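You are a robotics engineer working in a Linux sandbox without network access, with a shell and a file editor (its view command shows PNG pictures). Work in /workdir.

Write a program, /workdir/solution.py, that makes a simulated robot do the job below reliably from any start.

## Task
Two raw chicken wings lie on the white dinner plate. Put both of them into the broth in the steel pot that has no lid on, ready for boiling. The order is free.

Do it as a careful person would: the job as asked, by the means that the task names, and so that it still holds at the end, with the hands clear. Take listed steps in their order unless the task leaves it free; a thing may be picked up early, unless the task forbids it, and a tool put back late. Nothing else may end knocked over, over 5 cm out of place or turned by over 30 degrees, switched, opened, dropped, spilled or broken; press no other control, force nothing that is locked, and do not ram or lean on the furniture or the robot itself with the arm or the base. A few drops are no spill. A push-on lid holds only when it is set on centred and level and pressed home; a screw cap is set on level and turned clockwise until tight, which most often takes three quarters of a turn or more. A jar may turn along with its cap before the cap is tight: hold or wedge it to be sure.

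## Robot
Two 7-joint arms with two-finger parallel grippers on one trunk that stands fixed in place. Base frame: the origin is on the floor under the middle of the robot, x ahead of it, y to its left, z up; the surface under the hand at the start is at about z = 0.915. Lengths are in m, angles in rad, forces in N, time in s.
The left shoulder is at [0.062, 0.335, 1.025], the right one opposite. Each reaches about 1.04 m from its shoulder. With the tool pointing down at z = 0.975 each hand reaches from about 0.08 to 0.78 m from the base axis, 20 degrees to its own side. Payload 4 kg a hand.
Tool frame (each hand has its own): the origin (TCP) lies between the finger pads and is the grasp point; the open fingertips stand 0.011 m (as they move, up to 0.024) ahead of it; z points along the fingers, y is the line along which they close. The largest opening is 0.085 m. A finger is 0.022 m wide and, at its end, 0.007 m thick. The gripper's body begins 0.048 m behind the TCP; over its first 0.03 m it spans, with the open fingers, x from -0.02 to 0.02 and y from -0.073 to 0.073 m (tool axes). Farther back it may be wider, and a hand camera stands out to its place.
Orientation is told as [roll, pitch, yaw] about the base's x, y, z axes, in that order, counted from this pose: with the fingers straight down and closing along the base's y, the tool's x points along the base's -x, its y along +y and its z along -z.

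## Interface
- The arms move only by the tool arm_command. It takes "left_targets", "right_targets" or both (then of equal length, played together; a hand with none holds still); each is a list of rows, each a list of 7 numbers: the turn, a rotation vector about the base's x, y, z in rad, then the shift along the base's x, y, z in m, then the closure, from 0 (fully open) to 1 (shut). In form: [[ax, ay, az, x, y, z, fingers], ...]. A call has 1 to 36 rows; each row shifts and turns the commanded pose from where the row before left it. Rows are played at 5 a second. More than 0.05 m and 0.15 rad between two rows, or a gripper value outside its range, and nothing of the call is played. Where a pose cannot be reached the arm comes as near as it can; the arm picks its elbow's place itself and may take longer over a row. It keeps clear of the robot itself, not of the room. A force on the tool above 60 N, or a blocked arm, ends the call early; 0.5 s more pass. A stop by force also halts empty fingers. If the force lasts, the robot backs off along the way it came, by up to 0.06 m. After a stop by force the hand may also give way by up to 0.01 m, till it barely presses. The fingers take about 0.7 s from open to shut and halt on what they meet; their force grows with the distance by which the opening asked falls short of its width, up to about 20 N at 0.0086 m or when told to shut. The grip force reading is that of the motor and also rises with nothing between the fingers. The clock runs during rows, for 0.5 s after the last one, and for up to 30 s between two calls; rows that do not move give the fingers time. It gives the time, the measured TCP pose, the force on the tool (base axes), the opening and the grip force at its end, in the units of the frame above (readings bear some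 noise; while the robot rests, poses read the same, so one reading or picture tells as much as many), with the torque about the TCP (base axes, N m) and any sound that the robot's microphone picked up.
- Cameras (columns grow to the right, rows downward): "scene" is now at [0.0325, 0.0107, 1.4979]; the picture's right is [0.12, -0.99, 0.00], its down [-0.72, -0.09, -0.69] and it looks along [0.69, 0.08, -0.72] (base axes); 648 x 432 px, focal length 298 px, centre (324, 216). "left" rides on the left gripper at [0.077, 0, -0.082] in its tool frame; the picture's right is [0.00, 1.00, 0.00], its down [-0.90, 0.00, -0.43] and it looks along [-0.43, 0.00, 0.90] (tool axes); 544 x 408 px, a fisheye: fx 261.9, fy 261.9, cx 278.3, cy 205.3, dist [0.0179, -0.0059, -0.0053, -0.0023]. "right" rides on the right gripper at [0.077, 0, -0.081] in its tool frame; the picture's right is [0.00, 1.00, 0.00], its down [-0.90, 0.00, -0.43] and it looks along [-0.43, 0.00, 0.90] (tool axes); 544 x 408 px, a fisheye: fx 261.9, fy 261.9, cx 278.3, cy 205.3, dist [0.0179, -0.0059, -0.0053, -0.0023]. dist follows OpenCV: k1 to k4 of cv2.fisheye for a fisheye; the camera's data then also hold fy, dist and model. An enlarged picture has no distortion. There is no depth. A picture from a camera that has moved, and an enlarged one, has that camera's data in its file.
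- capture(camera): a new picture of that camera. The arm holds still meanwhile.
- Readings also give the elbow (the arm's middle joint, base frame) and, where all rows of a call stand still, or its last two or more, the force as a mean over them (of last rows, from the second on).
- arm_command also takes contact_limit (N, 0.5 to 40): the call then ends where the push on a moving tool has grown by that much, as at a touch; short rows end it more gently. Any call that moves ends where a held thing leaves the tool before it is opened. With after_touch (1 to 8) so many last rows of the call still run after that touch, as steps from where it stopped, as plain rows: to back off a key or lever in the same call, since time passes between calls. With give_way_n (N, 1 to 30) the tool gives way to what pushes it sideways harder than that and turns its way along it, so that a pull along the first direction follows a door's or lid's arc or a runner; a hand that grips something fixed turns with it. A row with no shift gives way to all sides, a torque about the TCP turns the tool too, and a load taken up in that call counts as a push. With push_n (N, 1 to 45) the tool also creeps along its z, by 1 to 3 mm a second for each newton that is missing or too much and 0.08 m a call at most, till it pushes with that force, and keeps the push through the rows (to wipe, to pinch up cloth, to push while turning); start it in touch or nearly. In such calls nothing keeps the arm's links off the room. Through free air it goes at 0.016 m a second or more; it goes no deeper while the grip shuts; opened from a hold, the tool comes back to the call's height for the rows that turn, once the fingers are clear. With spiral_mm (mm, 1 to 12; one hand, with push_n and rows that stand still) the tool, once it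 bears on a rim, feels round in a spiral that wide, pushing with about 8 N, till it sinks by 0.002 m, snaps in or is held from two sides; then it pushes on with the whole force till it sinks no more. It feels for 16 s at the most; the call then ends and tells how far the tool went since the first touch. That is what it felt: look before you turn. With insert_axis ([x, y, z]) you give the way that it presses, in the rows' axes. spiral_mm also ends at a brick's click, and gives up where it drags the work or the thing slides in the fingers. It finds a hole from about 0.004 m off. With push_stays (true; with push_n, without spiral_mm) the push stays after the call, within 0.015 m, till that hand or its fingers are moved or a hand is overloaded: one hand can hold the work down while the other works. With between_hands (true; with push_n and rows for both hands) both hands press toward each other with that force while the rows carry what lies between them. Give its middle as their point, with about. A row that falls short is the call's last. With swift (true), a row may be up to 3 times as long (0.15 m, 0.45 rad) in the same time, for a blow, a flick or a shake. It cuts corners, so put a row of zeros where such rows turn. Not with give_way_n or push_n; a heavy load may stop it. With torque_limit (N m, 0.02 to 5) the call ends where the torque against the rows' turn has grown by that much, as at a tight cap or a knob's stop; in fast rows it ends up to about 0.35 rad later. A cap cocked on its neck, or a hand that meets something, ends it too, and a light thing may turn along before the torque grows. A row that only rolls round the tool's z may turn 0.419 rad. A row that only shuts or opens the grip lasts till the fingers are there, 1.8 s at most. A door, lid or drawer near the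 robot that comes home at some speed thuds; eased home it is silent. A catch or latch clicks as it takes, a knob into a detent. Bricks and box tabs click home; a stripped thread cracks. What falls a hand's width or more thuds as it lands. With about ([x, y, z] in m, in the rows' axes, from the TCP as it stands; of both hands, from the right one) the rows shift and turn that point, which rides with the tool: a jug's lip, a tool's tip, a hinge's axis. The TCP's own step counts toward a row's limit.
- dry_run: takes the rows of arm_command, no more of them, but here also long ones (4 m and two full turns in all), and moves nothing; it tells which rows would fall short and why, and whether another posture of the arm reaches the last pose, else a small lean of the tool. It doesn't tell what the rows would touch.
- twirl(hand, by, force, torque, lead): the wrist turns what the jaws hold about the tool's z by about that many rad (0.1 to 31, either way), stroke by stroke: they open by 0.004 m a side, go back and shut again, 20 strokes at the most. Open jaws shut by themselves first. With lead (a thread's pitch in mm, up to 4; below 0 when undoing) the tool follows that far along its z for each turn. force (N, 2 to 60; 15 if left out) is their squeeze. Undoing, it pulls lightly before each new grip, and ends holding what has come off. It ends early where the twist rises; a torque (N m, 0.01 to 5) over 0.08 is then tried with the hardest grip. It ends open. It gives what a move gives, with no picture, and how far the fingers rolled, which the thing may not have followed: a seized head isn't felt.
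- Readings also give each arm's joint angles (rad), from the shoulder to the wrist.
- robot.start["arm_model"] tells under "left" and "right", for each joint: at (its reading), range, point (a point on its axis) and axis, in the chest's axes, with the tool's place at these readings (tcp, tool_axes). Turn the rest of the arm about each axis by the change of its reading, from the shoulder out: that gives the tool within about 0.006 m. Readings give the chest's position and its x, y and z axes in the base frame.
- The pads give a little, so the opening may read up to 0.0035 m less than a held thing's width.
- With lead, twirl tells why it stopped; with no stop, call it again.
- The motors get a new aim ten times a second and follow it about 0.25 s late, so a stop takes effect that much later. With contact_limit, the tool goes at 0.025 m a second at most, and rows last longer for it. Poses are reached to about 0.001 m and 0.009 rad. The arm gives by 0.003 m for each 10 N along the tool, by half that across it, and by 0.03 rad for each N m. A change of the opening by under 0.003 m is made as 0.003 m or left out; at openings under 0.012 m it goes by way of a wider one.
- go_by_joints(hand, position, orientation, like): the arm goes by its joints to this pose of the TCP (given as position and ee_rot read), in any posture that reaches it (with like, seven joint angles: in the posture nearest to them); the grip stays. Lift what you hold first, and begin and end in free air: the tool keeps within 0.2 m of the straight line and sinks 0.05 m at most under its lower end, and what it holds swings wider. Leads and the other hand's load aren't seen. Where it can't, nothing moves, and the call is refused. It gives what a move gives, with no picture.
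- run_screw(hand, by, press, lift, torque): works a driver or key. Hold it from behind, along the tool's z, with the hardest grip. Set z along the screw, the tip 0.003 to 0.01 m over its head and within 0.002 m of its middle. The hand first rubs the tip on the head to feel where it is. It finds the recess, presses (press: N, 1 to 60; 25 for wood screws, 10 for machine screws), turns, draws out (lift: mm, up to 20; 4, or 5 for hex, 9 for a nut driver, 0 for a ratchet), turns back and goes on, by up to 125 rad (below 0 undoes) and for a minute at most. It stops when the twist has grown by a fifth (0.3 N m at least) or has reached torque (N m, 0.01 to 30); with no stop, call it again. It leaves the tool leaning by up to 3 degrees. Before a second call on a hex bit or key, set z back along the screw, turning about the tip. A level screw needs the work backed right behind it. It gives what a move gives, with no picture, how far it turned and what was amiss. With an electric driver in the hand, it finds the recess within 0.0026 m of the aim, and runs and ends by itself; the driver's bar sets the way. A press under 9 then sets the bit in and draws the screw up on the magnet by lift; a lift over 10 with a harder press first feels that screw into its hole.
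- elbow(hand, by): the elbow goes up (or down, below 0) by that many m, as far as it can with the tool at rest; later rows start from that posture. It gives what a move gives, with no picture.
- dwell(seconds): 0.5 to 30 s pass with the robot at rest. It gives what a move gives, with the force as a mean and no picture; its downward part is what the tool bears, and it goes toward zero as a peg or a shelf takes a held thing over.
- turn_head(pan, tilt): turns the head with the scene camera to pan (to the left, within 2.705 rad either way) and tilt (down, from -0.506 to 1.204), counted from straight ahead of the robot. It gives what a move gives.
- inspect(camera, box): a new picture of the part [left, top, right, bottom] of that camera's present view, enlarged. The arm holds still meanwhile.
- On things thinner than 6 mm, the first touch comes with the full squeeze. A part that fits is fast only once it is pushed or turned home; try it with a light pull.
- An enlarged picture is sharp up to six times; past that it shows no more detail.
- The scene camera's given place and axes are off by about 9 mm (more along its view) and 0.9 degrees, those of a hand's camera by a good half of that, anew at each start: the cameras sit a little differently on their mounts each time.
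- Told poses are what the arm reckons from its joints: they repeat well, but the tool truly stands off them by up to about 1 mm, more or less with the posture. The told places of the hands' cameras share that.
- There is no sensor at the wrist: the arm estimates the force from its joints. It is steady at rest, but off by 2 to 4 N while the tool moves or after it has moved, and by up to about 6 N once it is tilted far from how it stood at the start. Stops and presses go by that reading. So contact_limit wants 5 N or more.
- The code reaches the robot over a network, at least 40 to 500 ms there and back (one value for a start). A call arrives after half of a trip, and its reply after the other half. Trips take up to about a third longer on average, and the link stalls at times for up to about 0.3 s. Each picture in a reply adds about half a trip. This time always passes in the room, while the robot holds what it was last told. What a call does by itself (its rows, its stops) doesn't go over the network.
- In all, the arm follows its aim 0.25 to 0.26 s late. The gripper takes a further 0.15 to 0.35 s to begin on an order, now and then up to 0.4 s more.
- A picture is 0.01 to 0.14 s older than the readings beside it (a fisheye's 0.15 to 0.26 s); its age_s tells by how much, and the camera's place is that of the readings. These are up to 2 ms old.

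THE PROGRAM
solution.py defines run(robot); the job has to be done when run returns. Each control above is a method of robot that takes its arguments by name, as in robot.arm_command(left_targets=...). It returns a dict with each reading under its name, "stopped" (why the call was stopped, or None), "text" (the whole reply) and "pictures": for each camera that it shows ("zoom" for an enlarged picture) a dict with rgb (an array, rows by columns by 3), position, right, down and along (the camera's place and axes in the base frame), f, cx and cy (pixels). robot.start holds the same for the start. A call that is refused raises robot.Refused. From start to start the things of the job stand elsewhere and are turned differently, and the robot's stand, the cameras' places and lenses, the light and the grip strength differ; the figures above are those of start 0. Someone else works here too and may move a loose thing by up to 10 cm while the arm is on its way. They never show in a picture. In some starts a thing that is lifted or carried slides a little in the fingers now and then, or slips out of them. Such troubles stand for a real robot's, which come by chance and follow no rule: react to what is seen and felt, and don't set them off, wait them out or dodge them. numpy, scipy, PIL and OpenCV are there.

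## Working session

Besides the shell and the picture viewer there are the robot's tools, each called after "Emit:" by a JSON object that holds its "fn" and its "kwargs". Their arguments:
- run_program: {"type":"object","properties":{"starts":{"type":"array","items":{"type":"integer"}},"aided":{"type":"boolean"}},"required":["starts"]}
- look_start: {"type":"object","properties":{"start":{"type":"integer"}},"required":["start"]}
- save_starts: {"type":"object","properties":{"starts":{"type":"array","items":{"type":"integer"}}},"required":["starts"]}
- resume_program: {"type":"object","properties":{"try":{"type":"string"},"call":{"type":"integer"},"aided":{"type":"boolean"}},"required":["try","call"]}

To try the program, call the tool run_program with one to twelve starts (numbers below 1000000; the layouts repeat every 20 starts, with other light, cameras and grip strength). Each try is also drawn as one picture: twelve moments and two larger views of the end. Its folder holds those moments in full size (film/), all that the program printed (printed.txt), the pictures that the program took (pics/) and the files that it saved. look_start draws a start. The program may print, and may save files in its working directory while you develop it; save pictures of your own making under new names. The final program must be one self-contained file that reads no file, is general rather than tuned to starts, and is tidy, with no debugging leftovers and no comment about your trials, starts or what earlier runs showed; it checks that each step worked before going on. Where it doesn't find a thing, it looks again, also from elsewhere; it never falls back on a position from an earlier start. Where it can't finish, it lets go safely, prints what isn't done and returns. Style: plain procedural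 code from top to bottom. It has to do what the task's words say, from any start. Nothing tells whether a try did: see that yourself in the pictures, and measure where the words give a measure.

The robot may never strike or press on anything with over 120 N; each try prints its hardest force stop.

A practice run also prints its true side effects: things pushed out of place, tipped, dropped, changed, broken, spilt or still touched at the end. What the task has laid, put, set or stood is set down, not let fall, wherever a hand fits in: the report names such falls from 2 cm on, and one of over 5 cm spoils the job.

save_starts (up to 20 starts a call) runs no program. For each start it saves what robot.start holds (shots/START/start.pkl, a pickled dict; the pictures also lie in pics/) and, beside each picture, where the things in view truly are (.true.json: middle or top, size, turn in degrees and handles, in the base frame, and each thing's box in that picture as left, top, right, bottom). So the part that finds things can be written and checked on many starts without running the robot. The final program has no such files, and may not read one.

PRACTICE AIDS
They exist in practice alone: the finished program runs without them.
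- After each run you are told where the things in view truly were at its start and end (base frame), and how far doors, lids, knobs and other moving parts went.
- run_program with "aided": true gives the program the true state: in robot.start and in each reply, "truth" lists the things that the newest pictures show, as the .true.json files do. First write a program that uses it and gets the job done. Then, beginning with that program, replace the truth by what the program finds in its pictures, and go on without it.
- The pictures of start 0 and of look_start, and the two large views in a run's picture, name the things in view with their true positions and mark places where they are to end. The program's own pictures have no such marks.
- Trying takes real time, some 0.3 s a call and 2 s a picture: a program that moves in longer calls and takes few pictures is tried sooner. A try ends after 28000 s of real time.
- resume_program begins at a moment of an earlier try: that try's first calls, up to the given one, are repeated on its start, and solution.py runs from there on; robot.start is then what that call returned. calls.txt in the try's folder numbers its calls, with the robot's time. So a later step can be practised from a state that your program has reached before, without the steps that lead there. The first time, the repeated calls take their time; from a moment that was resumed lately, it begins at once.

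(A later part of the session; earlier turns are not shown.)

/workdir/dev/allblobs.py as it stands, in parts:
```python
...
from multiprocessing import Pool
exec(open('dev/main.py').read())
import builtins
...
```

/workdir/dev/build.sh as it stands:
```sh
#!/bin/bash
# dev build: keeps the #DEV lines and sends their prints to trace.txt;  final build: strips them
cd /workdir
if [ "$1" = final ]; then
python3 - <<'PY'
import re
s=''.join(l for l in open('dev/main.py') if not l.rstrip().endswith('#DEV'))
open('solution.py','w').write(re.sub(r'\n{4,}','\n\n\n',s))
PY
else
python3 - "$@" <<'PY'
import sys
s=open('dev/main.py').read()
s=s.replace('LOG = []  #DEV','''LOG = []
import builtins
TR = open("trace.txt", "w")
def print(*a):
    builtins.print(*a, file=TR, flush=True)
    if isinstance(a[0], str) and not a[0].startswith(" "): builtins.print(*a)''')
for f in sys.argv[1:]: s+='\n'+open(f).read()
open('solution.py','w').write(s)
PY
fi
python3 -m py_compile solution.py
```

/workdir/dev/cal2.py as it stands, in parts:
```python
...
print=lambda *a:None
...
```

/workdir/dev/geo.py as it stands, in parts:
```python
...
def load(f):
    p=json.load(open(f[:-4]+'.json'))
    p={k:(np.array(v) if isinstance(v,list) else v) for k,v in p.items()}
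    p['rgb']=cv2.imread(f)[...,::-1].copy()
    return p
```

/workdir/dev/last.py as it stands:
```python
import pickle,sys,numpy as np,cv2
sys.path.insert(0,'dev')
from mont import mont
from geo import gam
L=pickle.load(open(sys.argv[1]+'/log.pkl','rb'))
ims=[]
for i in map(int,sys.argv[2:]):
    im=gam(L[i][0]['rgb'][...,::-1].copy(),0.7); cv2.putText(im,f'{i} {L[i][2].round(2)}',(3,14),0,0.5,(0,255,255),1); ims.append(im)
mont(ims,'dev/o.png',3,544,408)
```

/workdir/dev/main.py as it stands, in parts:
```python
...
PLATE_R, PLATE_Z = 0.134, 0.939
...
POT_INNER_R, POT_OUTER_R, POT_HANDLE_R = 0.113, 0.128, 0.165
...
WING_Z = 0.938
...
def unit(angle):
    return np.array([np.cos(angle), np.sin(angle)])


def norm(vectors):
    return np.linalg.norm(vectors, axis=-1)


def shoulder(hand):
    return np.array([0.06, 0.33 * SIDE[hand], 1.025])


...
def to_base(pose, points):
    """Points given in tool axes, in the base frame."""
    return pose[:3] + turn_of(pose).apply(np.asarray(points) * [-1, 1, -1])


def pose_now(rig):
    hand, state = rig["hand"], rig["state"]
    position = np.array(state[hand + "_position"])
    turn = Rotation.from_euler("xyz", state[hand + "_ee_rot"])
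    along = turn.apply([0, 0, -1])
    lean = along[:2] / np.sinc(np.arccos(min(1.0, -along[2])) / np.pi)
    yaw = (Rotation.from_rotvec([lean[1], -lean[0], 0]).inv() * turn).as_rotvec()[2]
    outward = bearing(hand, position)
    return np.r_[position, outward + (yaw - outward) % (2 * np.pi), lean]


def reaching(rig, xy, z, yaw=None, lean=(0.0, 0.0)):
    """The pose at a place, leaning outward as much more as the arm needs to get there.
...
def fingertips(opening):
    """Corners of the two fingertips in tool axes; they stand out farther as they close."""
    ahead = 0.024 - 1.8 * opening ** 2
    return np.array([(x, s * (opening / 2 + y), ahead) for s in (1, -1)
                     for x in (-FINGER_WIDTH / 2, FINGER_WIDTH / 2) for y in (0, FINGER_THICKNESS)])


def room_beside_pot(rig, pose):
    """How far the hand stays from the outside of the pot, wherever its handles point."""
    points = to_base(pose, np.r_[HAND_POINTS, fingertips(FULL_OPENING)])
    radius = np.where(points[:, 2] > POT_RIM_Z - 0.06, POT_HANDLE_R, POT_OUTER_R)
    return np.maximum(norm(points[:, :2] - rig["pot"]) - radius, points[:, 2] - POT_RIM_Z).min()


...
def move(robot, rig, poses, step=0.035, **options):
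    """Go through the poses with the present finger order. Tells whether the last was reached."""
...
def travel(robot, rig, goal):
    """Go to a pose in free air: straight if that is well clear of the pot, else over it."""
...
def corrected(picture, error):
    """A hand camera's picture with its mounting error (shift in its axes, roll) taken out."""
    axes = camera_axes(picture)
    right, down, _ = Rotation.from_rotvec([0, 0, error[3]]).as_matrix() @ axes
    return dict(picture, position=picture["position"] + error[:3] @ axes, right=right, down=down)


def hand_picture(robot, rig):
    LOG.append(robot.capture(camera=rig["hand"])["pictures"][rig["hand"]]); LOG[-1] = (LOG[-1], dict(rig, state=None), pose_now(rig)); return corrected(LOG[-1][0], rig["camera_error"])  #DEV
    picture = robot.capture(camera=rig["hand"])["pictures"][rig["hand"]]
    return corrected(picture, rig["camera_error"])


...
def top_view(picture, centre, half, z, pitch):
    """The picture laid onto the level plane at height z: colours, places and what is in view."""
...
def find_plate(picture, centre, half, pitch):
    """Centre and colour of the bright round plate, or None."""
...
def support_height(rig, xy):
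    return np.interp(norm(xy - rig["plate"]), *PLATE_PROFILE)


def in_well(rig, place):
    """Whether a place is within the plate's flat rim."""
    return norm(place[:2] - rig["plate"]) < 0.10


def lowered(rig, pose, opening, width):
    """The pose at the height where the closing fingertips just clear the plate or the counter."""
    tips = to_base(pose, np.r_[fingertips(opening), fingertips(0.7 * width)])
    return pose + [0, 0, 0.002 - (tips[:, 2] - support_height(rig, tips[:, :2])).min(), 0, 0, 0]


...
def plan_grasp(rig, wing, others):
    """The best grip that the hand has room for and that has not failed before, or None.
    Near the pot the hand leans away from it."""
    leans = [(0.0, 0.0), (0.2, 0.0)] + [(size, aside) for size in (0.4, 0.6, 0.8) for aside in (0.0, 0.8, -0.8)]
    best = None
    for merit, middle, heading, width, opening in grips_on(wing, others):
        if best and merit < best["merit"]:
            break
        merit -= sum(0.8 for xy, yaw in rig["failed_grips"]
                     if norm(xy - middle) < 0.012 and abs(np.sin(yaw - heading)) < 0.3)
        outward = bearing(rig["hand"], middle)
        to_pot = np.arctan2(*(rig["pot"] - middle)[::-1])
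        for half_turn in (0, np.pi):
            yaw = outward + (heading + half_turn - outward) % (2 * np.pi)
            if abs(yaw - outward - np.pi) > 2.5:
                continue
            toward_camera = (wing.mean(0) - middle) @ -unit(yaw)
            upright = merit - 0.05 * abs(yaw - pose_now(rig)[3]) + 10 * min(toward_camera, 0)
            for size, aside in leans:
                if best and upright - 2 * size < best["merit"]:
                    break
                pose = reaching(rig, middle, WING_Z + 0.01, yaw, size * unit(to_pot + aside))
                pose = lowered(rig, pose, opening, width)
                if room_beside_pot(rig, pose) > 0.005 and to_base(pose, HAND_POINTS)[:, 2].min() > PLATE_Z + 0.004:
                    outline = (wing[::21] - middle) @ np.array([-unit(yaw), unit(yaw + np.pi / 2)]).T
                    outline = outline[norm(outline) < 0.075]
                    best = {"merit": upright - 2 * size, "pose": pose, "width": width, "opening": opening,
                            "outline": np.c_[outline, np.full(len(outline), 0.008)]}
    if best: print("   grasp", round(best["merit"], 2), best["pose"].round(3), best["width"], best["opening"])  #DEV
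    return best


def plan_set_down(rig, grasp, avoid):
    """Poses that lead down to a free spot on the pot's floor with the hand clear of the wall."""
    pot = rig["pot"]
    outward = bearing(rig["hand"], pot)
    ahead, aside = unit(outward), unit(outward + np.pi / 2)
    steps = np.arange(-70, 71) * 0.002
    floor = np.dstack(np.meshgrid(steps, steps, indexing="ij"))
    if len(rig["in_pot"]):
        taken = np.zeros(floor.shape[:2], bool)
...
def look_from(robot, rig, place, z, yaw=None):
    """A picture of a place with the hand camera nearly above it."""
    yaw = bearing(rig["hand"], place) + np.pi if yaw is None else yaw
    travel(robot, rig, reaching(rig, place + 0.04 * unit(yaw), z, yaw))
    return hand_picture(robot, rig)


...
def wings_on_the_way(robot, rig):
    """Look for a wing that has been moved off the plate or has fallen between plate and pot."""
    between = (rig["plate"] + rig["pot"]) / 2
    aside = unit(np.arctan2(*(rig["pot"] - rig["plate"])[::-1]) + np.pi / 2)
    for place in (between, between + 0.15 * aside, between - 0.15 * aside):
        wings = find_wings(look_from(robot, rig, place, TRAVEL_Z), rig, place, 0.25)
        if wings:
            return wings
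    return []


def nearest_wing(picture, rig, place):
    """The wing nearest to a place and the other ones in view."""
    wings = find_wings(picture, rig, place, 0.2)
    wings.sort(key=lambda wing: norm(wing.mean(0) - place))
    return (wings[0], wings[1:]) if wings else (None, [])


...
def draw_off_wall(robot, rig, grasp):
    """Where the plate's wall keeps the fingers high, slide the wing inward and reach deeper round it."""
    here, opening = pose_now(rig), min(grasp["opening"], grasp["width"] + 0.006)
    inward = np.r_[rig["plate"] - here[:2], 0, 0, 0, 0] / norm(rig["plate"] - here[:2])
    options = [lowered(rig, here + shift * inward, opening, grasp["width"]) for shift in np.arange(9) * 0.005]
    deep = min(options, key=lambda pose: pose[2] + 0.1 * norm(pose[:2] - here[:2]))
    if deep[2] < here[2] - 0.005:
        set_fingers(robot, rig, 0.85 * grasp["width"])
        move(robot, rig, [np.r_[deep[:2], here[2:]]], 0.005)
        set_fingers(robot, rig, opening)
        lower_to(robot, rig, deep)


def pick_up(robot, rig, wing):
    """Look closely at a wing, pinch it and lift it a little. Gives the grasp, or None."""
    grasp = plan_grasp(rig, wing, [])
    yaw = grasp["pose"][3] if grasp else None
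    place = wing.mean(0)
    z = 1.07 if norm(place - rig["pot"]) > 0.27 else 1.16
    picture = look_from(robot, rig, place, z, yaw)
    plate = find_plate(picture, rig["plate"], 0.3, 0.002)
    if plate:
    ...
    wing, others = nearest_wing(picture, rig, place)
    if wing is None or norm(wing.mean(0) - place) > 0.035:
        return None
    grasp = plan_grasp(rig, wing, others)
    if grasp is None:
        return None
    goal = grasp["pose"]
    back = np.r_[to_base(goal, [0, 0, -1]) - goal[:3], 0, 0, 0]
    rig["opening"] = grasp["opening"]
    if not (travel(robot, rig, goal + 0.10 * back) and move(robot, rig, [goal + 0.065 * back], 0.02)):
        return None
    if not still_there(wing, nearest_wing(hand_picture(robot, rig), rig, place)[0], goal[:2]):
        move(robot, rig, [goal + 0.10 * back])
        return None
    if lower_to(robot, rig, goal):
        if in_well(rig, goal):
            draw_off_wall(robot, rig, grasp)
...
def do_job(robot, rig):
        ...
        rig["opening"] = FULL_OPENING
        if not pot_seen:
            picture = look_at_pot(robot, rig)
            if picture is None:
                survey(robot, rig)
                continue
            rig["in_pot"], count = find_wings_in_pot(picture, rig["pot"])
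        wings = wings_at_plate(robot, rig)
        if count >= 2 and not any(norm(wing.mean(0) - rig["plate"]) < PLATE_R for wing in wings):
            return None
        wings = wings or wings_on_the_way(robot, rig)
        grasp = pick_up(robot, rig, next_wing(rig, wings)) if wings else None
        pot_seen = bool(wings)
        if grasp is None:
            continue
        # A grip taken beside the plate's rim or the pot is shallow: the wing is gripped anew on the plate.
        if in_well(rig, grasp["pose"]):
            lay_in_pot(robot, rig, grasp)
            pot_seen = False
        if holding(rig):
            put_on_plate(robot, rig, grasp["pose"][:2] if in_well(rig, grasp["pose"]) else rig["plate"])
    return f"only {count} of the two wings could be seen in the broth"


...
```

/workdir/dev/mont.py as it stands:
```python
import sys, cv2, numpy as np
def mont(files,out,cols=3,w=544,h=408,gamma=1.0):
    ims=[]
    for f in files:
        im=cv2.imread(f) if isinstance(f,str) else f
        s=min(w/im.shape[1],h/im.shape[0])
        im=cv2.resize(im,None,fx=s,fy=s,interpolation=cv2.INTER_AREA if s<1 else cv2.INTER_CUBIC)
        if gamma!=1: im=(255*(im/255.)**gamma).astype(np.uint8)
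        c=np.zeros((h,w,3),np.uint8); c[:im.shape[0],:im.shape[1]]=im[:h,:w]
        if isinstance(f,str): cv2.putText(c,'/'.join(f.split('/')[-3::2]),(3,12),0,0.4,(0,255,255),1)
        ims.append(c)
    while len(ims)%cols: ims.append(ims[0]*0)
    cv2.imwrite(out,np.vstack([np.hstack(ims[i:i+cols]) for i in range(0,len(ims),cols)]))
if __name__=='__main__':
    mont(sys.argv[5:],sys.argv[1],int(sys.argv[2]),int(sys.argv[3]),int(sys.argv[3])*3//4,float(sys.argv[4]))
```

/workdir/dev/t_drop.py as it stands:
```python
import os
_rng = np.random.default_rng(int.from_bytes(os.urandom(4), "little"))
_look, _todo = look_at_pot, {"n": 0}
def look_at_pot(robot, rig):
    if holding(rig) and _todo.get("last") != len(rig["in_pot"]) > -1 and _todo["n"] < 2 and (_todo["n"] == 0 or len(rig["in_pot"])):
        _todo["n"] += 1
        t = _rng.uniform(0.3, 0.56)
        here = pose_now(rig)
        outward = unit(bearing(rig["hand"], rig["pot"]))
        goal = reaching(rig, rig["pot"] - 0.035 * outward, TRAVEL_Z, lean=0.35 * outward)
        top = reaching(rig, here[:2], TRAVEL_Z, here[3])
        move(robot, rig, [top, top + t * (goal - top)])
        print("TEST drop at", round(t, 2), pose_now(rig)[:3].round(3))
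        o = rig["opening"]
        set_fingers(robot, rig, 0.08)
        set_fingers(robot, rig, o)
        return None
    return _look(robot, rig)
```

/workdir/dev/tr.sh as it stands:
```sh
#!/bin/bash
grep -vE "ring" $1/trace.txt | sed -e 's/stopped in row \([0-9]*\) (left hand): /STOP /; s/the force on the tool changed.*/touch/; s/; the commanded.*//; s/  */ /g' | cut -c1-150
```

```bash
cd /workdir && dev/tr.sh runs/012_start30; python3 dev/last.py runs/012_start30 0 1 2 3 4 5
```

```text
99.7 move [ 0.381 0.014 1.16 2.358 0.005 -0.002] [0.3, 1.8, 0.9] 0.085 0.0852 0.0 
 blob [ 0.491 -0.008] 42 0.087 [-0.34, 0.29, 0.29]
wing [ 0.491 -0.008]
103.5 move [ 0.456 -0.019 1.021 3.363 0.679 0.147] [1.3, 0.5, -2.3] 0.0 0.0 18.4 
105.4 move [ 0.488 -0.014 0.983 3.351 0.684 0.147] [-0.5, -0.3, -0.2] 0.0 0.0 18.8 
107.6 move [ 0.488 -0.013 0.959 3.352 0.695 0.142] [0.1, 1.7, 0.4] 0.0 0.0 12.5 STOP touch
110.3 move [0.447 0.056 0.958 3.357 0.69 0.154] [1.0, -2.0, 2.4] 0.0 0.0 13.2 
112.1 move [0.384 0.044 1.033 3.355 0.687 0.15 ] [-0.3, -0.7, -1.4] 0.0 0.0 18.9 
114.9 move [ 0.382 0.02 1.161 2.375 0.002 -0.003] [1.2, -0.4, -0.7] 0.085 0.0852 0.1 
 blob [0.451 0.059] 46 0.087 [-0.36, 0.3, 0.32]
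wing [0.451 0.059]
117.1 move [ 0.427 0.056 1.028 3.047 0.492 -0.043] [0.9, 0.7, -1.3] 0.0 0.0 18.1 
118.2 move [ 0.453 0.052 0.986 3.046 0.498 -0.053] [-0.8, -0.2, -1.9] 0.0 0.0 18.2 
120.5 move [ 0.452 0.052 0.961 3.044 0.503 -0.051] [1.2, 1.5, 1.5] 0.0 0.0 19.0 STOP touch
123.2 move [ 0.412 0.121 0.961 3.046 0.504 -0.05 ] [0.6, -1.6, 0.1] 0.0 0.0 13.1 
125.6 move [ 0.365 0.126 1.047 3.044 0.497 -0.049] [0.4, -0.3, -1.9] 0.0 0.0 18.2 
127.6 move [ 0.341 0.086 1.161 2.423 0.002 -0.001] [0.8, 0.0, -1.2] 0.085 0.0852 0.1 
 blob [0.419 0.124] 45 0.09 [-0.3, 0.27, 0.19]
wing [0.419 0.124]
130.1 move [ 0.416 0.115 1.039 2.833 0.096 -0.031] [-0.7, -0.1, -0.9] 0.0 0.0 16.4 
131.3 move [ 0.422 0.113 0.988 2.833 0.094 -0.03 ] [2.2, 1.4, 0.2] 0.0 0.0 17.0 
133.4 move [ 0.423 0.112 0.962 2.833 0.098 -0.031] [0.1, -1.7, 2.0] 0.0 0.0 13.3 STOP touch
136.0 move [ 0.382 0.182 0.962 2.833 0.098 -0.031] [1.4, -0.8, 3.0] 0.0 0.0 13.6 
137.6 move [ 0.373 0.185 1.061 2.833 0.098 -0.031] [0.6, 0.6, -3.0] 0.0 0.0 17.0 
```

View /workdir/dev/o.png

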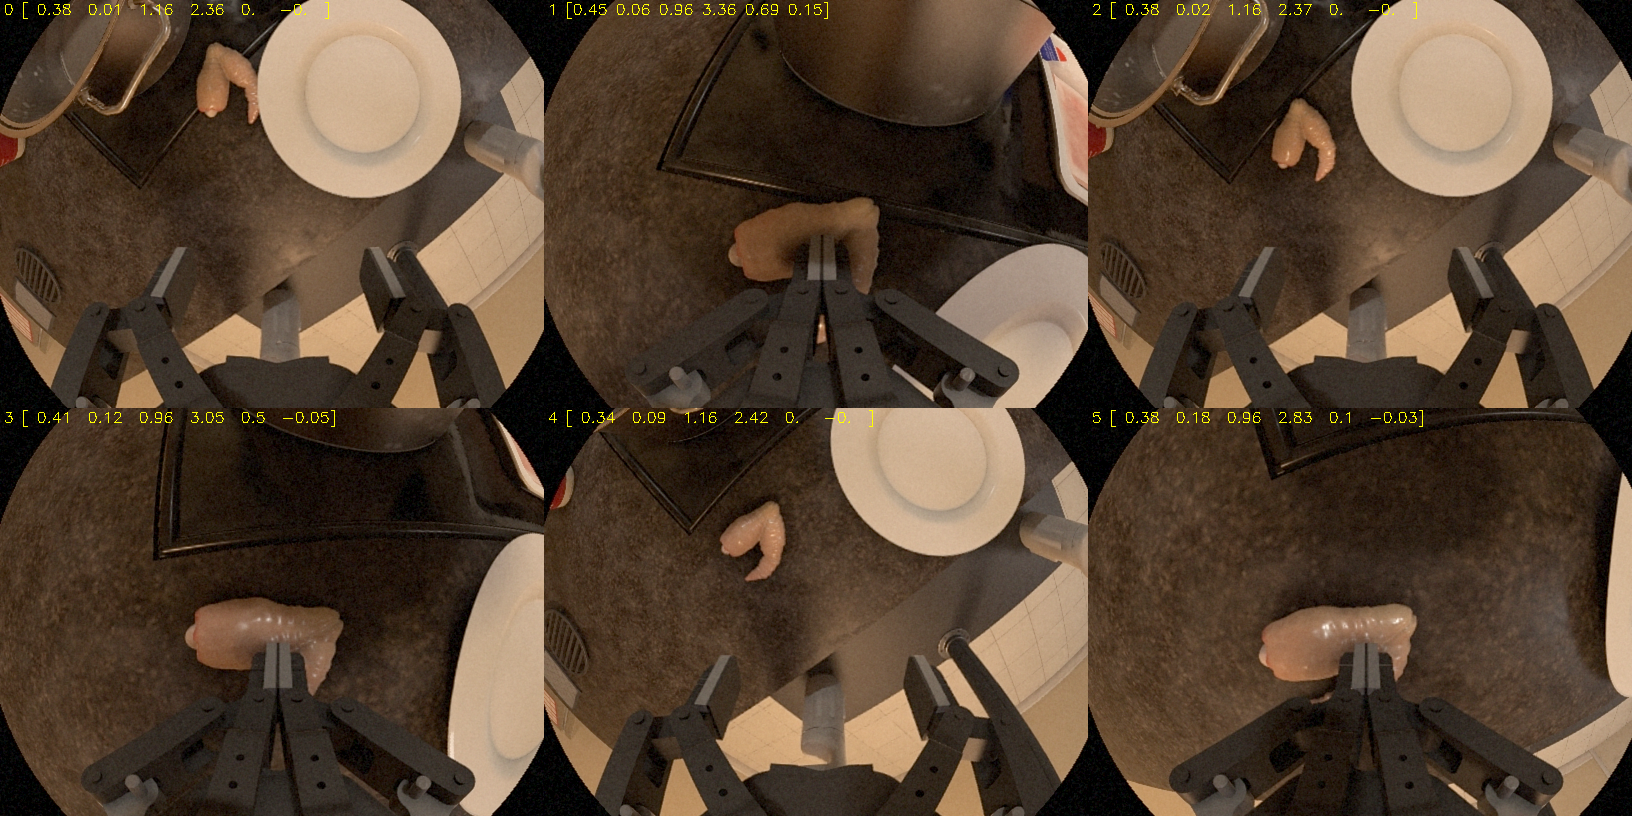

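```bash
cd /workdir && cp dev/main.py dev/main_v2.py && python3 - <<'PY'
s=open('dev/main.py').read()
def rep(a,b):
    global s
    assert s.count(a)==1,(s.count(a),a)
    s=s.replace(a,b)

rep('''def shoulder(hand):''','''def toward(start, end):
    """The level unit vector from one place to another."""
    return (end[:2] - start[:2]) / norm(end[:2] - start[:2])


def shoulder(hand):''')

rep('''def pose_now(rig):''','''def backward(pose):
    """The change of a pose for each metre that the hand draws back along its fingers."""
    return np.r_[to_base(pose, [0, 0, -1]) - pose[:3], 0, 0, 0]


def pose_now(rig):''')

rep('''def in_well(rig, place):
    """Whether a place is within the plate's flat rim."""
    return norm(place[:2] - rig["plate"]) < 0.10
''','''def on_plate(rig, place):
    return norm(place[:2] - rig["plate"]) < PLATE_R


def in_well(rig, place):
    """Whether a place is within the plate's flat rim."""
    return norm(place[:2] - rig["plate"]) < 0.10


def under_rim(rig, wing):
    """Whether a wing lies so close beside the plate that a part of it may be under the rim."""
    return not on_plate(rig, wing.mean(0)) and norm(wing - rig["plate"]).min() < PLATE_R + 0.012
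''')

rep('''    Near the pot the hand leans away from it."""
    leans = [(0.0, 0.0), (0.2, 0.0)] + [(size, aside) for size in (0.4, 0.6, 0.8) for aside in (0.0, 0.8, -0.8)]
''','''    Near the pot the hand leans away from it, but only so that both fingertips stay low."""
''')
rep('''        to_pot = np.arctan2(*(rig["pot"] - middle)[::-1])
        for half_turn''','''        to_pot = toward(middle, rig["pot"])
        along = unit(heading) * np.sign(unit(heading) @ to_pot)
        for half_turn''')
rep('''            for size, aside in leans:
                if best and upright - 2 * size < best["merit"]:
                    break
                pose = reaching(rig, middle, WING_Z + 0.01, yaw, size * unit(to_pot + aside))
                pose = lowered(rig, pose, opening, width)
''','''            for lean in (0 * to_pot, 0.2 * to_pot, 0.4 * along):
                if best and upright - 2 * norm(lean) < best["merit"]:
                    break
                pose = lowered(rig, reaching(rig, middle, WING_Z + 0.01, yaw, lean), opening, width)
''')
rep('''best = {"merit": upright - 2 * size, "pose"''','''best = {"merit": upright - 2 * norm(lean), "pose"''')

rep('''def plan_set_down(rig, grasp, avoid):''','''def shift_to_open(picture, rig, place):
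    """A level shift that gives a wing more room: on the plate away from the pot, and beside it also
    away from all light things and from the robot's side, where the counter ends."""
    if on_plate(rig, place):
        return 0.04 * toward(place, rig["plate"] + 0.03 * toward(rig["pot"], rig["plate"]))
    pitch, half = 0.005, 50
    rgb, xy, seen = top_view(picture, place, half * pitch, WING_Z, pitch)
    taken = ndimage.binary_opening(seen & (rgb[..., 2] > 0.65 * rig["white"][2]))
    taken |= (norm(xy - rig["pot"]) < POT_HANDLE_R) | (norm(xy - rig["plate"]) < PLATE_R)
    taken |= xy[..., 0] < rig["plate"][0] - PLATE_R
    room = ndimage.distance_transform_edt(~taken) - ndimage.distance_transform_edt(taken)
    ways = unit(np.arange(24) * np.pi / 12).T
    cells = np.round(half + ways[:, None] * np.arange(4, 21, 4)[:, None]).astype(int)
    return 0.08 * ways[room[cells[..., 0], cells[..., 1]].sum(1).argmax()]


def plan_set_down(rig, grasp, avoid):''')

rep('''    aside = unit(np.arctan2(*(rig["pot"] - rig["plate"])[::-1]) + np.pi / 2)
''','''    aside = toward(rig["plate"], rig["pot"])[::-1] * [-1, 1]
''')

rep('''    inward = np.r_[rig["plate"] - here[:2], 0, 0, 0, 0] / norm(rig["plate"] - here[:2])
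''','''    inward = np.r_[toward(here, rig["plate"]), 0, 0, 0, 0]
''')

a=s.index('def pick_up(robot'); b=s.index('    rig["opening"] = grasp["opening"]')
s=s[:a]+'''def slide(robot, rig, wing, shift):
    """Rest the shut fingertips on a wing's thickest part and draw it along, leaning clear of the pot."""
    sample = wing[::9]
    spot = sample[(norm(sample[:, None] - sample) < 0.025).sum(1).argmax()]
    low = np.r_[spot, support_height(rig, spot) + 0.012]
    above, shift = np.array([0, 0, 0.04, 0, 0, 0]), np.r_[shift, 0, 0, 0, 0]
    for lean in np.arange(10) * 0.1:
        pose = reaching(rig, spot, low[2], lean=lean * toward(spot, rig["pot"]))
        pose[:3] += low - to_base(pose, fingertips(0).mean(0))
        if min(room_beside_pot(rig, pose + change) for change in (0, above, shift)) > 0.005:
            rig["opening"] = 0.0
            if travel(robot, rig, pose + above + 0.05 * backward(pose)) and move(robot, rig, [pose + above], 0.02):
                move(robot, rig, [pose], 0.005, contact_limit=6)
                move(robot, rig, [pose_now(rig) + shift], 0.005, contact_limit=10)
                move(robot, rig, [pose_now(rig) + 0.10 * backward(pose)], 0.02)
            return


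def look_at_wing(robot, rig, wing):
    """A close picture of a wing: from above with the hand turned for the grip, or past the pot's rim."""
    place = wing.mean(0)
    if norm(place - rig["pot"]) > 0.27:
        grasp = plan_grasp(rig, wing, [])
        return look_from(robot, rig, place, 1.07, grasp["pose"][3] if grasp else None)
    to_pot = toward(place, rig["pot"])
    travel(robot, rig, reaching(rig, place - 0.11 * to_pot, 1.10, lean=0.35 * to_pot))
    return hand_picture(robot, rig)


def pick_up(robot, rig, wing):
    """Look closely at a wing, pinch it and lift it a little. Gives the grasp, or None.
    A wing that has no room for that is slid into the open instead."""
    place, picture = wing.mean(0), look_at_wing(robot, rig, wing)
    plate = find_plate(picture, rig["plate"], 0.3, 0.002)
    if plate:
        rig["plate"] = plate[0]
    wing, others = nearest_wing(picture, rig, place)
    if wing is None or norm(wing.mean(0) - place) > 0.035:
        return None
    grasp = None if under_rim(rig, wing) else plan_grasp(rig, wing, others)
    if grasp is None:
        print("   slide", wing.mean(0).round(3), shift_to_open(picture, rig, wing.mean(0)).round(3))  #DEV
        slide(robot, rig, wing, shift_to_open(picture, rig, wing.mean(0)))
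        return None
    goal, back = grasp["pose"], backward(grasp["pose"])
'''+s[b:]

rep('''not any(norm(wing.mean(0) - rig["plate"]) < PLATE_R for wing in wings)''','''not any(on_plate(rig, wing.mean(0)) for wing in wings)''')
rep('''        # A grip taken beside the plate's rim or the pot is shallow: the wing is gripped anew on the plate.
        if in_well(rig, grasp["pose"]):
''','''        # A grip taken on the plate's rim is shallow: such a wing is set down and gripped anew.
        if in_well(rig, grasp["pose"]) or grasp["pose"][2] < WING_Z + 0.010:
''')
open('dev/main.py','w').write(s)
PY
cat dev/summ.py; python3 - <<'PY'
import pickle,sys,numpy as np,cv2,time
sys.path.insert(0,'/workdir/dev'); 
import importlib.util
spec=importlib.util.spec_from_file_location('m','/workdir/dev/main.py'); m=importlib.util.module_from_spec(spec); spec.loader.exec_module(m)
m.print=lambda *a:None
from geo import gam
ims=[]
for s,idx in ((27,(14,)),(28,(15,24)),(29,(14,)),(30,(14,23)),(31,(14,24)),(32,(14,27))):
    L=pickle.load(open(f'/workdir/runs/011_start{s}/log.pkl','rb'))
    for i in idx:
        p,rig,pose=L[i]; p=m.corrected(p,rig['camera_error'])
        m.pose_now=lambda rig:pose
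        mid=(rig['plate']+rig['pot'])/2
        w,o=m.nearest_wing(p,rig,mid)
        if w is None: print(s,i,'none'); continue
        t=time.time(); g=m.plan_grasp(rig,w,o)
        print(s,i,w.mean(0).round(3),m.under_rim(rig,w),g and g['pose'].round(3),m.shift_to_open(p,rig,w.mean(0)).round(3),round(time.time()-t,1))
PY
```

```text
import sys,re,glob
for d in sorted(glob.glob(f'runs/{sys.argv[1]}_start*'),key=lambda d:int(d.split('start')[1])):
    T=open(d+'/trace.txt').read().splitlines()
    ev=[];prev=None
    for l in T:
        m=re.match(r'([\d.]+) (move|fingers) \[(.*?)\] \[(.*?)\] ([\d.]+) ([\d.]+) ([-\d.]+)(.*)',l)
        if m:
            t,k,p,f,ask,o,g,rest=m.groups(); p=[float(v) for v in p.split()]; o=float(o); g=float(g)
            if 'left the tool' in rest: ev.append(f'SLIP t{t} {p[:3]}')
            elif k=='move' and prev and prev[1]>5 and (abs(prev[0]-o)>0.001 or prev[1]-g>2.6): ev.append(f'slide t{t} z{p[2]} {prev}->{o,g}')
            if 'heard' in rest: ev.append('heard'+rest.split('heard')[1][:20])
            if 'changed by' in rest: ev.append(f'touch{p[2]}')
            elif 'stopped' in rest and 'left the' not in rest: ev.append(rest[:60])
            prev=(o,g)
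        elif l.startswith('   grasp'):
            g=re.findall(r'[-\d.]+',l); e=f'g({g[1]},{g[2]})'
            if not(ev and ev[-1].startswith('g(')): ev.append(e)
            else: ev[-1]+=f'>({g[1]},{g[2]})'
        elif l.startswith('   in pot'): ev.append('pot'+str(re.findall(r'\), (\d+)\)',l)).replace("'",''))
        elif l.startswith('TEST'): ev.append(l)
    print(d[5:],T[-2].split()[0],' '.join(ev),T[-1][:8])
27 14 [0.536 0.007] False None [-0.069  0.04 ] 0.9
28 15 [0.505 0.057] False [0.475 0.034 0.941 0.349 0.195 0.045] [-0.057  0.057] 0.7
28 24 [0.506 0.052] True [0.462 0.038 0.968 2.531 0.196 0.04 ] [-0.057  0.057] 0.6
29 14 [0.51 0.03] True [0.482 0.008 0.967 4.712 0.169 0.107] [-0.021  0.077] 0.3
30 14 [ 0.491 -0.009] True [ 0.454 -0.017  0.969  2.356  0.196  0.04 ] [-0.04   0.069] 0.4
30 23 [ 0.482 -0.019] True [ 0.481 -0.038  0.942  0.96   0.19   0.064] [-0.04   0.069] 0.5
31 14 [ 0.424 -0.01 ] False [ 0.424 -0.014  0.96   1.92   0.     0.   ] [-0.031 -0.025] 0.1
31 24 [0.51  0.012] True [ 0.509 -0.015  0.942  1.047  0.2    0.346] [-0.04   0.069] 0.8
32 14 [0.535 0.034] True [0.521 0.025 0.94  0.436 0.363 0.169] [-0.057  0.057] 0.4
32 27 [0.512 0.045] True [0.505 0.022 0.965 1.309 0.104 0.386] [-0.04   0.069] 0.5
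```

```bash
cd /workdir && sed -i "s/        elif l.startswith('TEST'): ev.append(l)/        elif l.startswith(('TEST','   slide')): ev.append(re.sub(' +',' ',l))/" dev/summ.py && dev/build.sh dev/t_drop.py
```

```text
(no output)
```

Emit:
{"fn": "run_program", "kwargs": {"starts": [27,28,29,30,31,32]}}

```text
start 27: the program ran to its end; ended at 304 s after 157 calls; force stops 0; side effects: none; picture: runs/013_start27/film.png
truly, at the start (base frame, m): chicken wing middle [0.414, -0.12, 0.938]; stock pot middle [0.68, 0.033, 1.003], turned -90.0 degrees; chicken wing middle [0.317, -0.122, 0.936]; dinner plate middle [0.36, -0.12, 0.927], turned -90.0 degrees; salt canister lid middle [0.789, 0.327, 1.06], turned -28.0 degrees; trivet middle [0.62, 0.64, 0.924], turned -90.0 degrees; red salt canister middle [0.789, 0.327, 0.989], turned -28.0 degrees
truly, at the end (base frame, m): stock pot middle [0.68, 0.033, 1.003], turned -90.0 degrees; dinner plate middle [0.347, -0.116, 0.927], turned -79.0 degrees; foam meat tray middle [0.624, -0.295, 0.938], turned -109.0 degrees; soaked meat pad middle [0.62, -0.295, 0.923], its own corners [[0.597, -0.146, 0.921], [0.508, -0.388, 0.921], [0.639, -0.439, 0.926], [0.727, -0.199, 0.924]], 100% lying open; salt canister lid middle [0.789, 0.327, 1.06], turned -28.0 degrees
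truly, parts that move: top pantry drawers pan drawer slides from 0 (shut) to 475 (open) mm: 0 at the start, 0 to 0 on the way, 0 at the end; left rear knob turns from 180 (shut) to 0 (open) degrees: 180 at the start, 180 to 180 on the way, 180 at the end; left front knob turns from 180 (shut) to 0 (open) degrees: 180 at the start, 180 to 180 on the way, 180 at the end; timer start button slides from 0 (shut) to 4 (open) mm: -0 at the start, -0 to -0 on the way, -0 at the end; middle pantry drawers pan drawer slides from 0 (shut) to 475 (open) mm: 0 at the start, 0 to 0 on the way, 0 at the end
TEST drop at 0.41 [ 0.459 -0.04   1.2  ]
TEST drop at 0.39 [ 0.554 -0.036  1.2  ]
Both wings lie in the broth.

start 28: the program ran to its end; ended at 364 s after 183 calls; force stops 0; side effects: none; picture: runs/013_start28/film.png
truly, at the start (base frame, m): chicken wing middle [0.414, -0.07, 0.938]; stock pot middle [0.68, 0.083, 1.003], turned -90.0 degrees; chicken wing middle [0.317, -0.072, 0.936]; dinner plate middle [0.36, -0.07, 0.927], turned -90.0 degrees; salt canister lid middle [0.789, 0.377, 1.06], turned -28.0 degrees; red salt canister middle [0.789, 0.377, 0.989], turned -28.0 degrees
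truly, at the end (base frame, m): stock pot middle [0.68, 0.083, 1.003], turned -90.0 degrees; chicken wing middle [0.476, 0.091, 0.929]; dinner plate middle [0.366, -0.053, 0.927], turned -72.0 degrees; foam meat tray middle [0.623, -0.231, 0.938], turned -97.0 degrees; soaked meat pad middle [0.622, -0.233, 0.922], its own corners [[0.566, -0.091, 0.921], [0.529, -0.347, 0.921], [0.669, -0.37, 0.928], [0.708, -0.118, 0.925]], 100% lying open; salt canister lid middle [0.789, 0.377, 1.06], turned -28.0 degrees
truly, parts that move: top pantry drawers pan drawer slides from 0 (shut) to 475 (open) mm: 0 at the start, 0 to 0 on the way, 0 at the end; left rear knob turns from 180 (shut) to 0 (open) degrees: 180 at the start, 180 to 180 on the way, 180 at the end; left front knob turns from 180 (shut) to 0 (open) degrees: 180 at the start, 180 to 180 on the way, 180 at the end; middle pantry drawers pan drawer slides from 0 (shut) to 475 (open) mm: 0 at the start, 0 to 0 on the way, 0 at the end; timer start button slides from 0 (shut) to 4 (open) mm: -0 at the start, -0 to -0 on the way, -0 at the end
TEST drop at 0.49 [0.485 0.018 1.2  ]
Not done: only 1 of the two wings could be seen in the broth.

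start 29: the program ran to its end; ended at 252 s after 135 calls; force stops 0; side effects: serving plate was pushed out of place; picture: runs/013_start29/film.png
truly, at the start (base frame, m): chicken wing middle [0.414, -0.02, 0.938]; stock pot middle [0.68, 0.133, 1.003], turned -90.0 degrees; chicken wing middle [0.317, -0.022, 0.936]; foam meat tray middle [0.623, -0.181, 0.938], turned -97.0 degrees; soaked meat pad middle [0.622, -0.183, 0.922], its own corners [[0.566, -0.041, 0.921], [0.529, -0.297, 0.921], [0.669, -0.32, 0.928], [0.708, -0.068, 0.925]], 100% lying open; dinner plate middle [0.36, -0.02, 0.927], turned -90.0 degrees; tongs middle [0.656, -0.545, 0.93], turned 0.0 degrees; salt canister lid middle [0.789, 0.427, 1.06], turned -28.0 degrees; top pantry drawers pan drawer middle [0.447, -0.08, 0.782], slid to 0.0 (shut 0.0, open 0.475)
truly, at the end (base frame, m): stock pot middle [0.68, 0.133, 1.003], turned -90.0 degrees; dinner plate middle [0.257, -0.091, 0.927], turned -101.0 degrees; salt canister lid middle [0.789, 0.427, 1.06], turned -28.0 degrees; tongs middle [0.656, -0.545, 0.93], turned 0.0 degrees
truly, parts that move: top pantry drawers pan drawer slides from 0 (shut) to 475 (open) mm: 0 at the start, 0 to 0 on the way, 0 at the end; left rear knob turns from 180 (shut) to 0 (open) degrees: 180 at the start, 180 to 180 on the way, 180 at the end; left front knob turns from 180 (shut) to 0 (open) degrees: 180 at the start, 180 to 180 on the way, 180 at the end; middle pantry drawers pan drawer slides from 0 (shut) to 475 (open) mm: 0 at the start, 0 to 0 on the way, 0 at the end; timer start button slides from 0 (shut) to 4 (open) mm: -0 at the start, -0 to -0 on the way, -0 at the end
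TEST drop at 0.39 [0.456 0.054 1.2  ]
TEST drop at 0.36 [ 0.404 -0.007  1.201]
Both wings lie in the broth.

start 30: the program ran to its end; ended at 323 s after 200 calls; force stops 0; side effects: wing was dropped, not set down; chicken wing was let fall 24 cm into its place; picture: runs/013_start30/film.png
truly, at the start (base frame, m): chicken wing middle [0.414, -0.12, 0.938]; stock pot middle [0.68, 0.033, 1.003], turned -90.0 degrees; chicken wing middle [0.317, -0.122, 0.936]; dinner plate middle [0.36, -0.12, 0.927], turned -90.0 degrees; salt canister lid middle [0.789, 0.327, 1.06], turned -28.0 degrees; trivet middle [0.62, 0.64, 0.924], turned -90.0 degrees; red salt canister middle [0.789, 0.327, 0.989], turned -28.0 degrees
truly, at the end (base frame, m): chicken wing middle [0.505, -0.016, 0.932]; stock pot middle [0.68, 0.033, 1.003], turned -90.0 degrees; dinner plate middle [0.36, -0.12, 0.927], turned -90.0 degrees; foam meat tray middle [0.624, -0.283, 0.938], turned -98.0 degrees; soaked meat pad middle [0.624, -0.285, 0.923], its own corners [[0.568, -0.143, 0.921], [0.53, -0.398, 0.921], [0.67, -0.423, 0.928], [0.71, -0.17, 0.925]], 100% lying open; salt canister lid middle [0.789, 0.327, 1.06], turned -28.0 degrees
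truly, parts that move: top pantry drawers pan drawer slides from 0 (shut) to 475 (open) mm: 0 at the start, 0 to 0 on the way, 0 at the end; left rear knob turns from 180 (shut) to 0 (open) degrees: 180 at the start, 180 to 180 on the way, 180 at the end; left front knob turns from 180 (shut) to 0 (open) degrees: 180 at the start, 180 to 180 on the way, 180 at the end; middle pantry drawers pan drawer slides from 0 (shut) to 475 (open) mm: 0 at the start, 0 to 0 on the way, 0 at the end; timer start button slides from 0 (shut) to 4 (open) mm: -0 at the start, -0 to -0 on the way, -0 at the end
TEST drop at 0.37 [ 0.446 -0.047  1.2  ]
TEST drop at 0.44 [ 0.505 -0.045  1.199]
Not done: only 1 of the two wings could be seen in the broth.

start 31: the program ran to its end; ended at 252 s after 146 calls; force stops 0; side effects: none; picture: runs/013_start31/film.png
truly, at the start (base frame, m): chicken wing middle [0.414, -0.07, 0.938]; stock pot middle [0.68, 0.083, 1.003], turned -90.0 degrees; chicken wing middle [0.317, -0.072, 0.936]; dinner plate middle [0.36, -0.07, 0.927], turned -90.0 degrees; salt canister lid middle [0.789, 0.377, 1.06], turned -28.0 degrees; red salt canister middle [0.789, 0.377, 0.989], turned -28.0 degrees
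truly, at the end (base frame, m): stock pot middle [0.68, 0.083, 1.003], turned -90.0 degrees; salt canister lid middle [0.789, 0.377, 1.06], turned -28.0 degrees; foam meat tray middle [0.623, -0.231, 0.938], turned -97.0 degrees; soaked meat pad middle [0.622, -0.233, 0.922], its own corners [[0.566, -0.091, 0.921], [0.529, -0.347, 0.921], [0.669, -0.37, 0.928], [0.708, -0.118, 0.925]], 100% lying open; dinner plate middle [0.36, -0.07, 0.927], turned -90.0 degrees
truly, parts that move: top pantry drawers pan drawer slides from 0 (shut) to 475 (open) mm: 0 at the start, 0 to 0 on the way, 0 at the end; left rear knob turns from 180 (shut) to 0 (open) degrees: 180 at the start, 180 to 180 on the way, 180 at the end; left front knob turns from 180 (shut) to 0 (open) degrees: 180 at the start, 180 to 180 on the way, 180 at the end; middle pantry drawers pan drawer slides from 0 (shut) to 475 (open) mm: 0 at the start, 0 to 0 on the way, 0 at the end; timer start button slides from 0 (shut) to 4 (open) mm: -0 at the start, -0 to -0 on the way, -0 at the end
TEST drop at 0.54 [0.499 0.026 1.199]
TEST drop at 0.55 [0.552 0.084 1.199]
Both wings lie in the broth.

start 32: the program ran to its end; ended at 266 s after 163 calls; force stops 0; side effects: none; picture: runs/013_start32/film.png
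truly, at the start (base frame, m): chicken wing middle [0.414, -0.02, 0.938]; stock pot middle [0.68, 0.133, 1.003], turned -90.0 degrees; chicken wing middle [0.317, -0.022, 0.936]; foam meat tray middle [0.623, -0.181, 0.938], turned -97.0 degrees; soaked meat pad middle [0.622, -0.183, 0.922], its own corners [[0.566, -0.041, 0.921], [0.529, -0.297, 0.921], [0.669, -0.32, 0.928], [0.708, -0.068, 0.925]], 100% lying open; dinner plate middle [0.36, -0.02, 0.927], turned -90.0 degrees; tongs middle [0.656, -0.545, 0.93], turned 0.0 degrees; top pantry drawers pan drawer middle [0.447, -0.08, 0.782], slid to 0.0 (shut 0.0, open 0.475)
truly, at the end (base frame, m): stock pot middle [0.68, 0.133, 1.003], turned -90.0 degrees; salt canister lid middle [0.789, 0.427, 1.06], turned -28.0 degrees; dinner plate middle [0.36, -0.02, 0.927], turned -90.0 degrees; tongs middle [0.656, -0.545, 0.93], turned 0.0 degrees
truly, parts that move: top pantry drawers pan drawer slides from 0 (shut) to 475 (open) mm: 0 at the start, 0 to 0 on the way, 0 at the end; left rear knob turns from 180 (shut) to 0 (open) degrees: 180 at the start, 180 to 180 on the way, 180 at the end; left front knob turns from 180 (shut) to 0 (open) degrees: 180 at the start, 180 to 180 on the way, 180 at the end; middle pantry drawers pan drawer slides from 0 (shut) to 475 (open) mm: 0 at the start, 0 to 0 on the way, 0 at the end
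TEST drop at 0.4 [0.456 0.054 1.199]
TEST drop at 0.46 [0.498 0.049 1.2  ]
Both wings lie in the broth.
```

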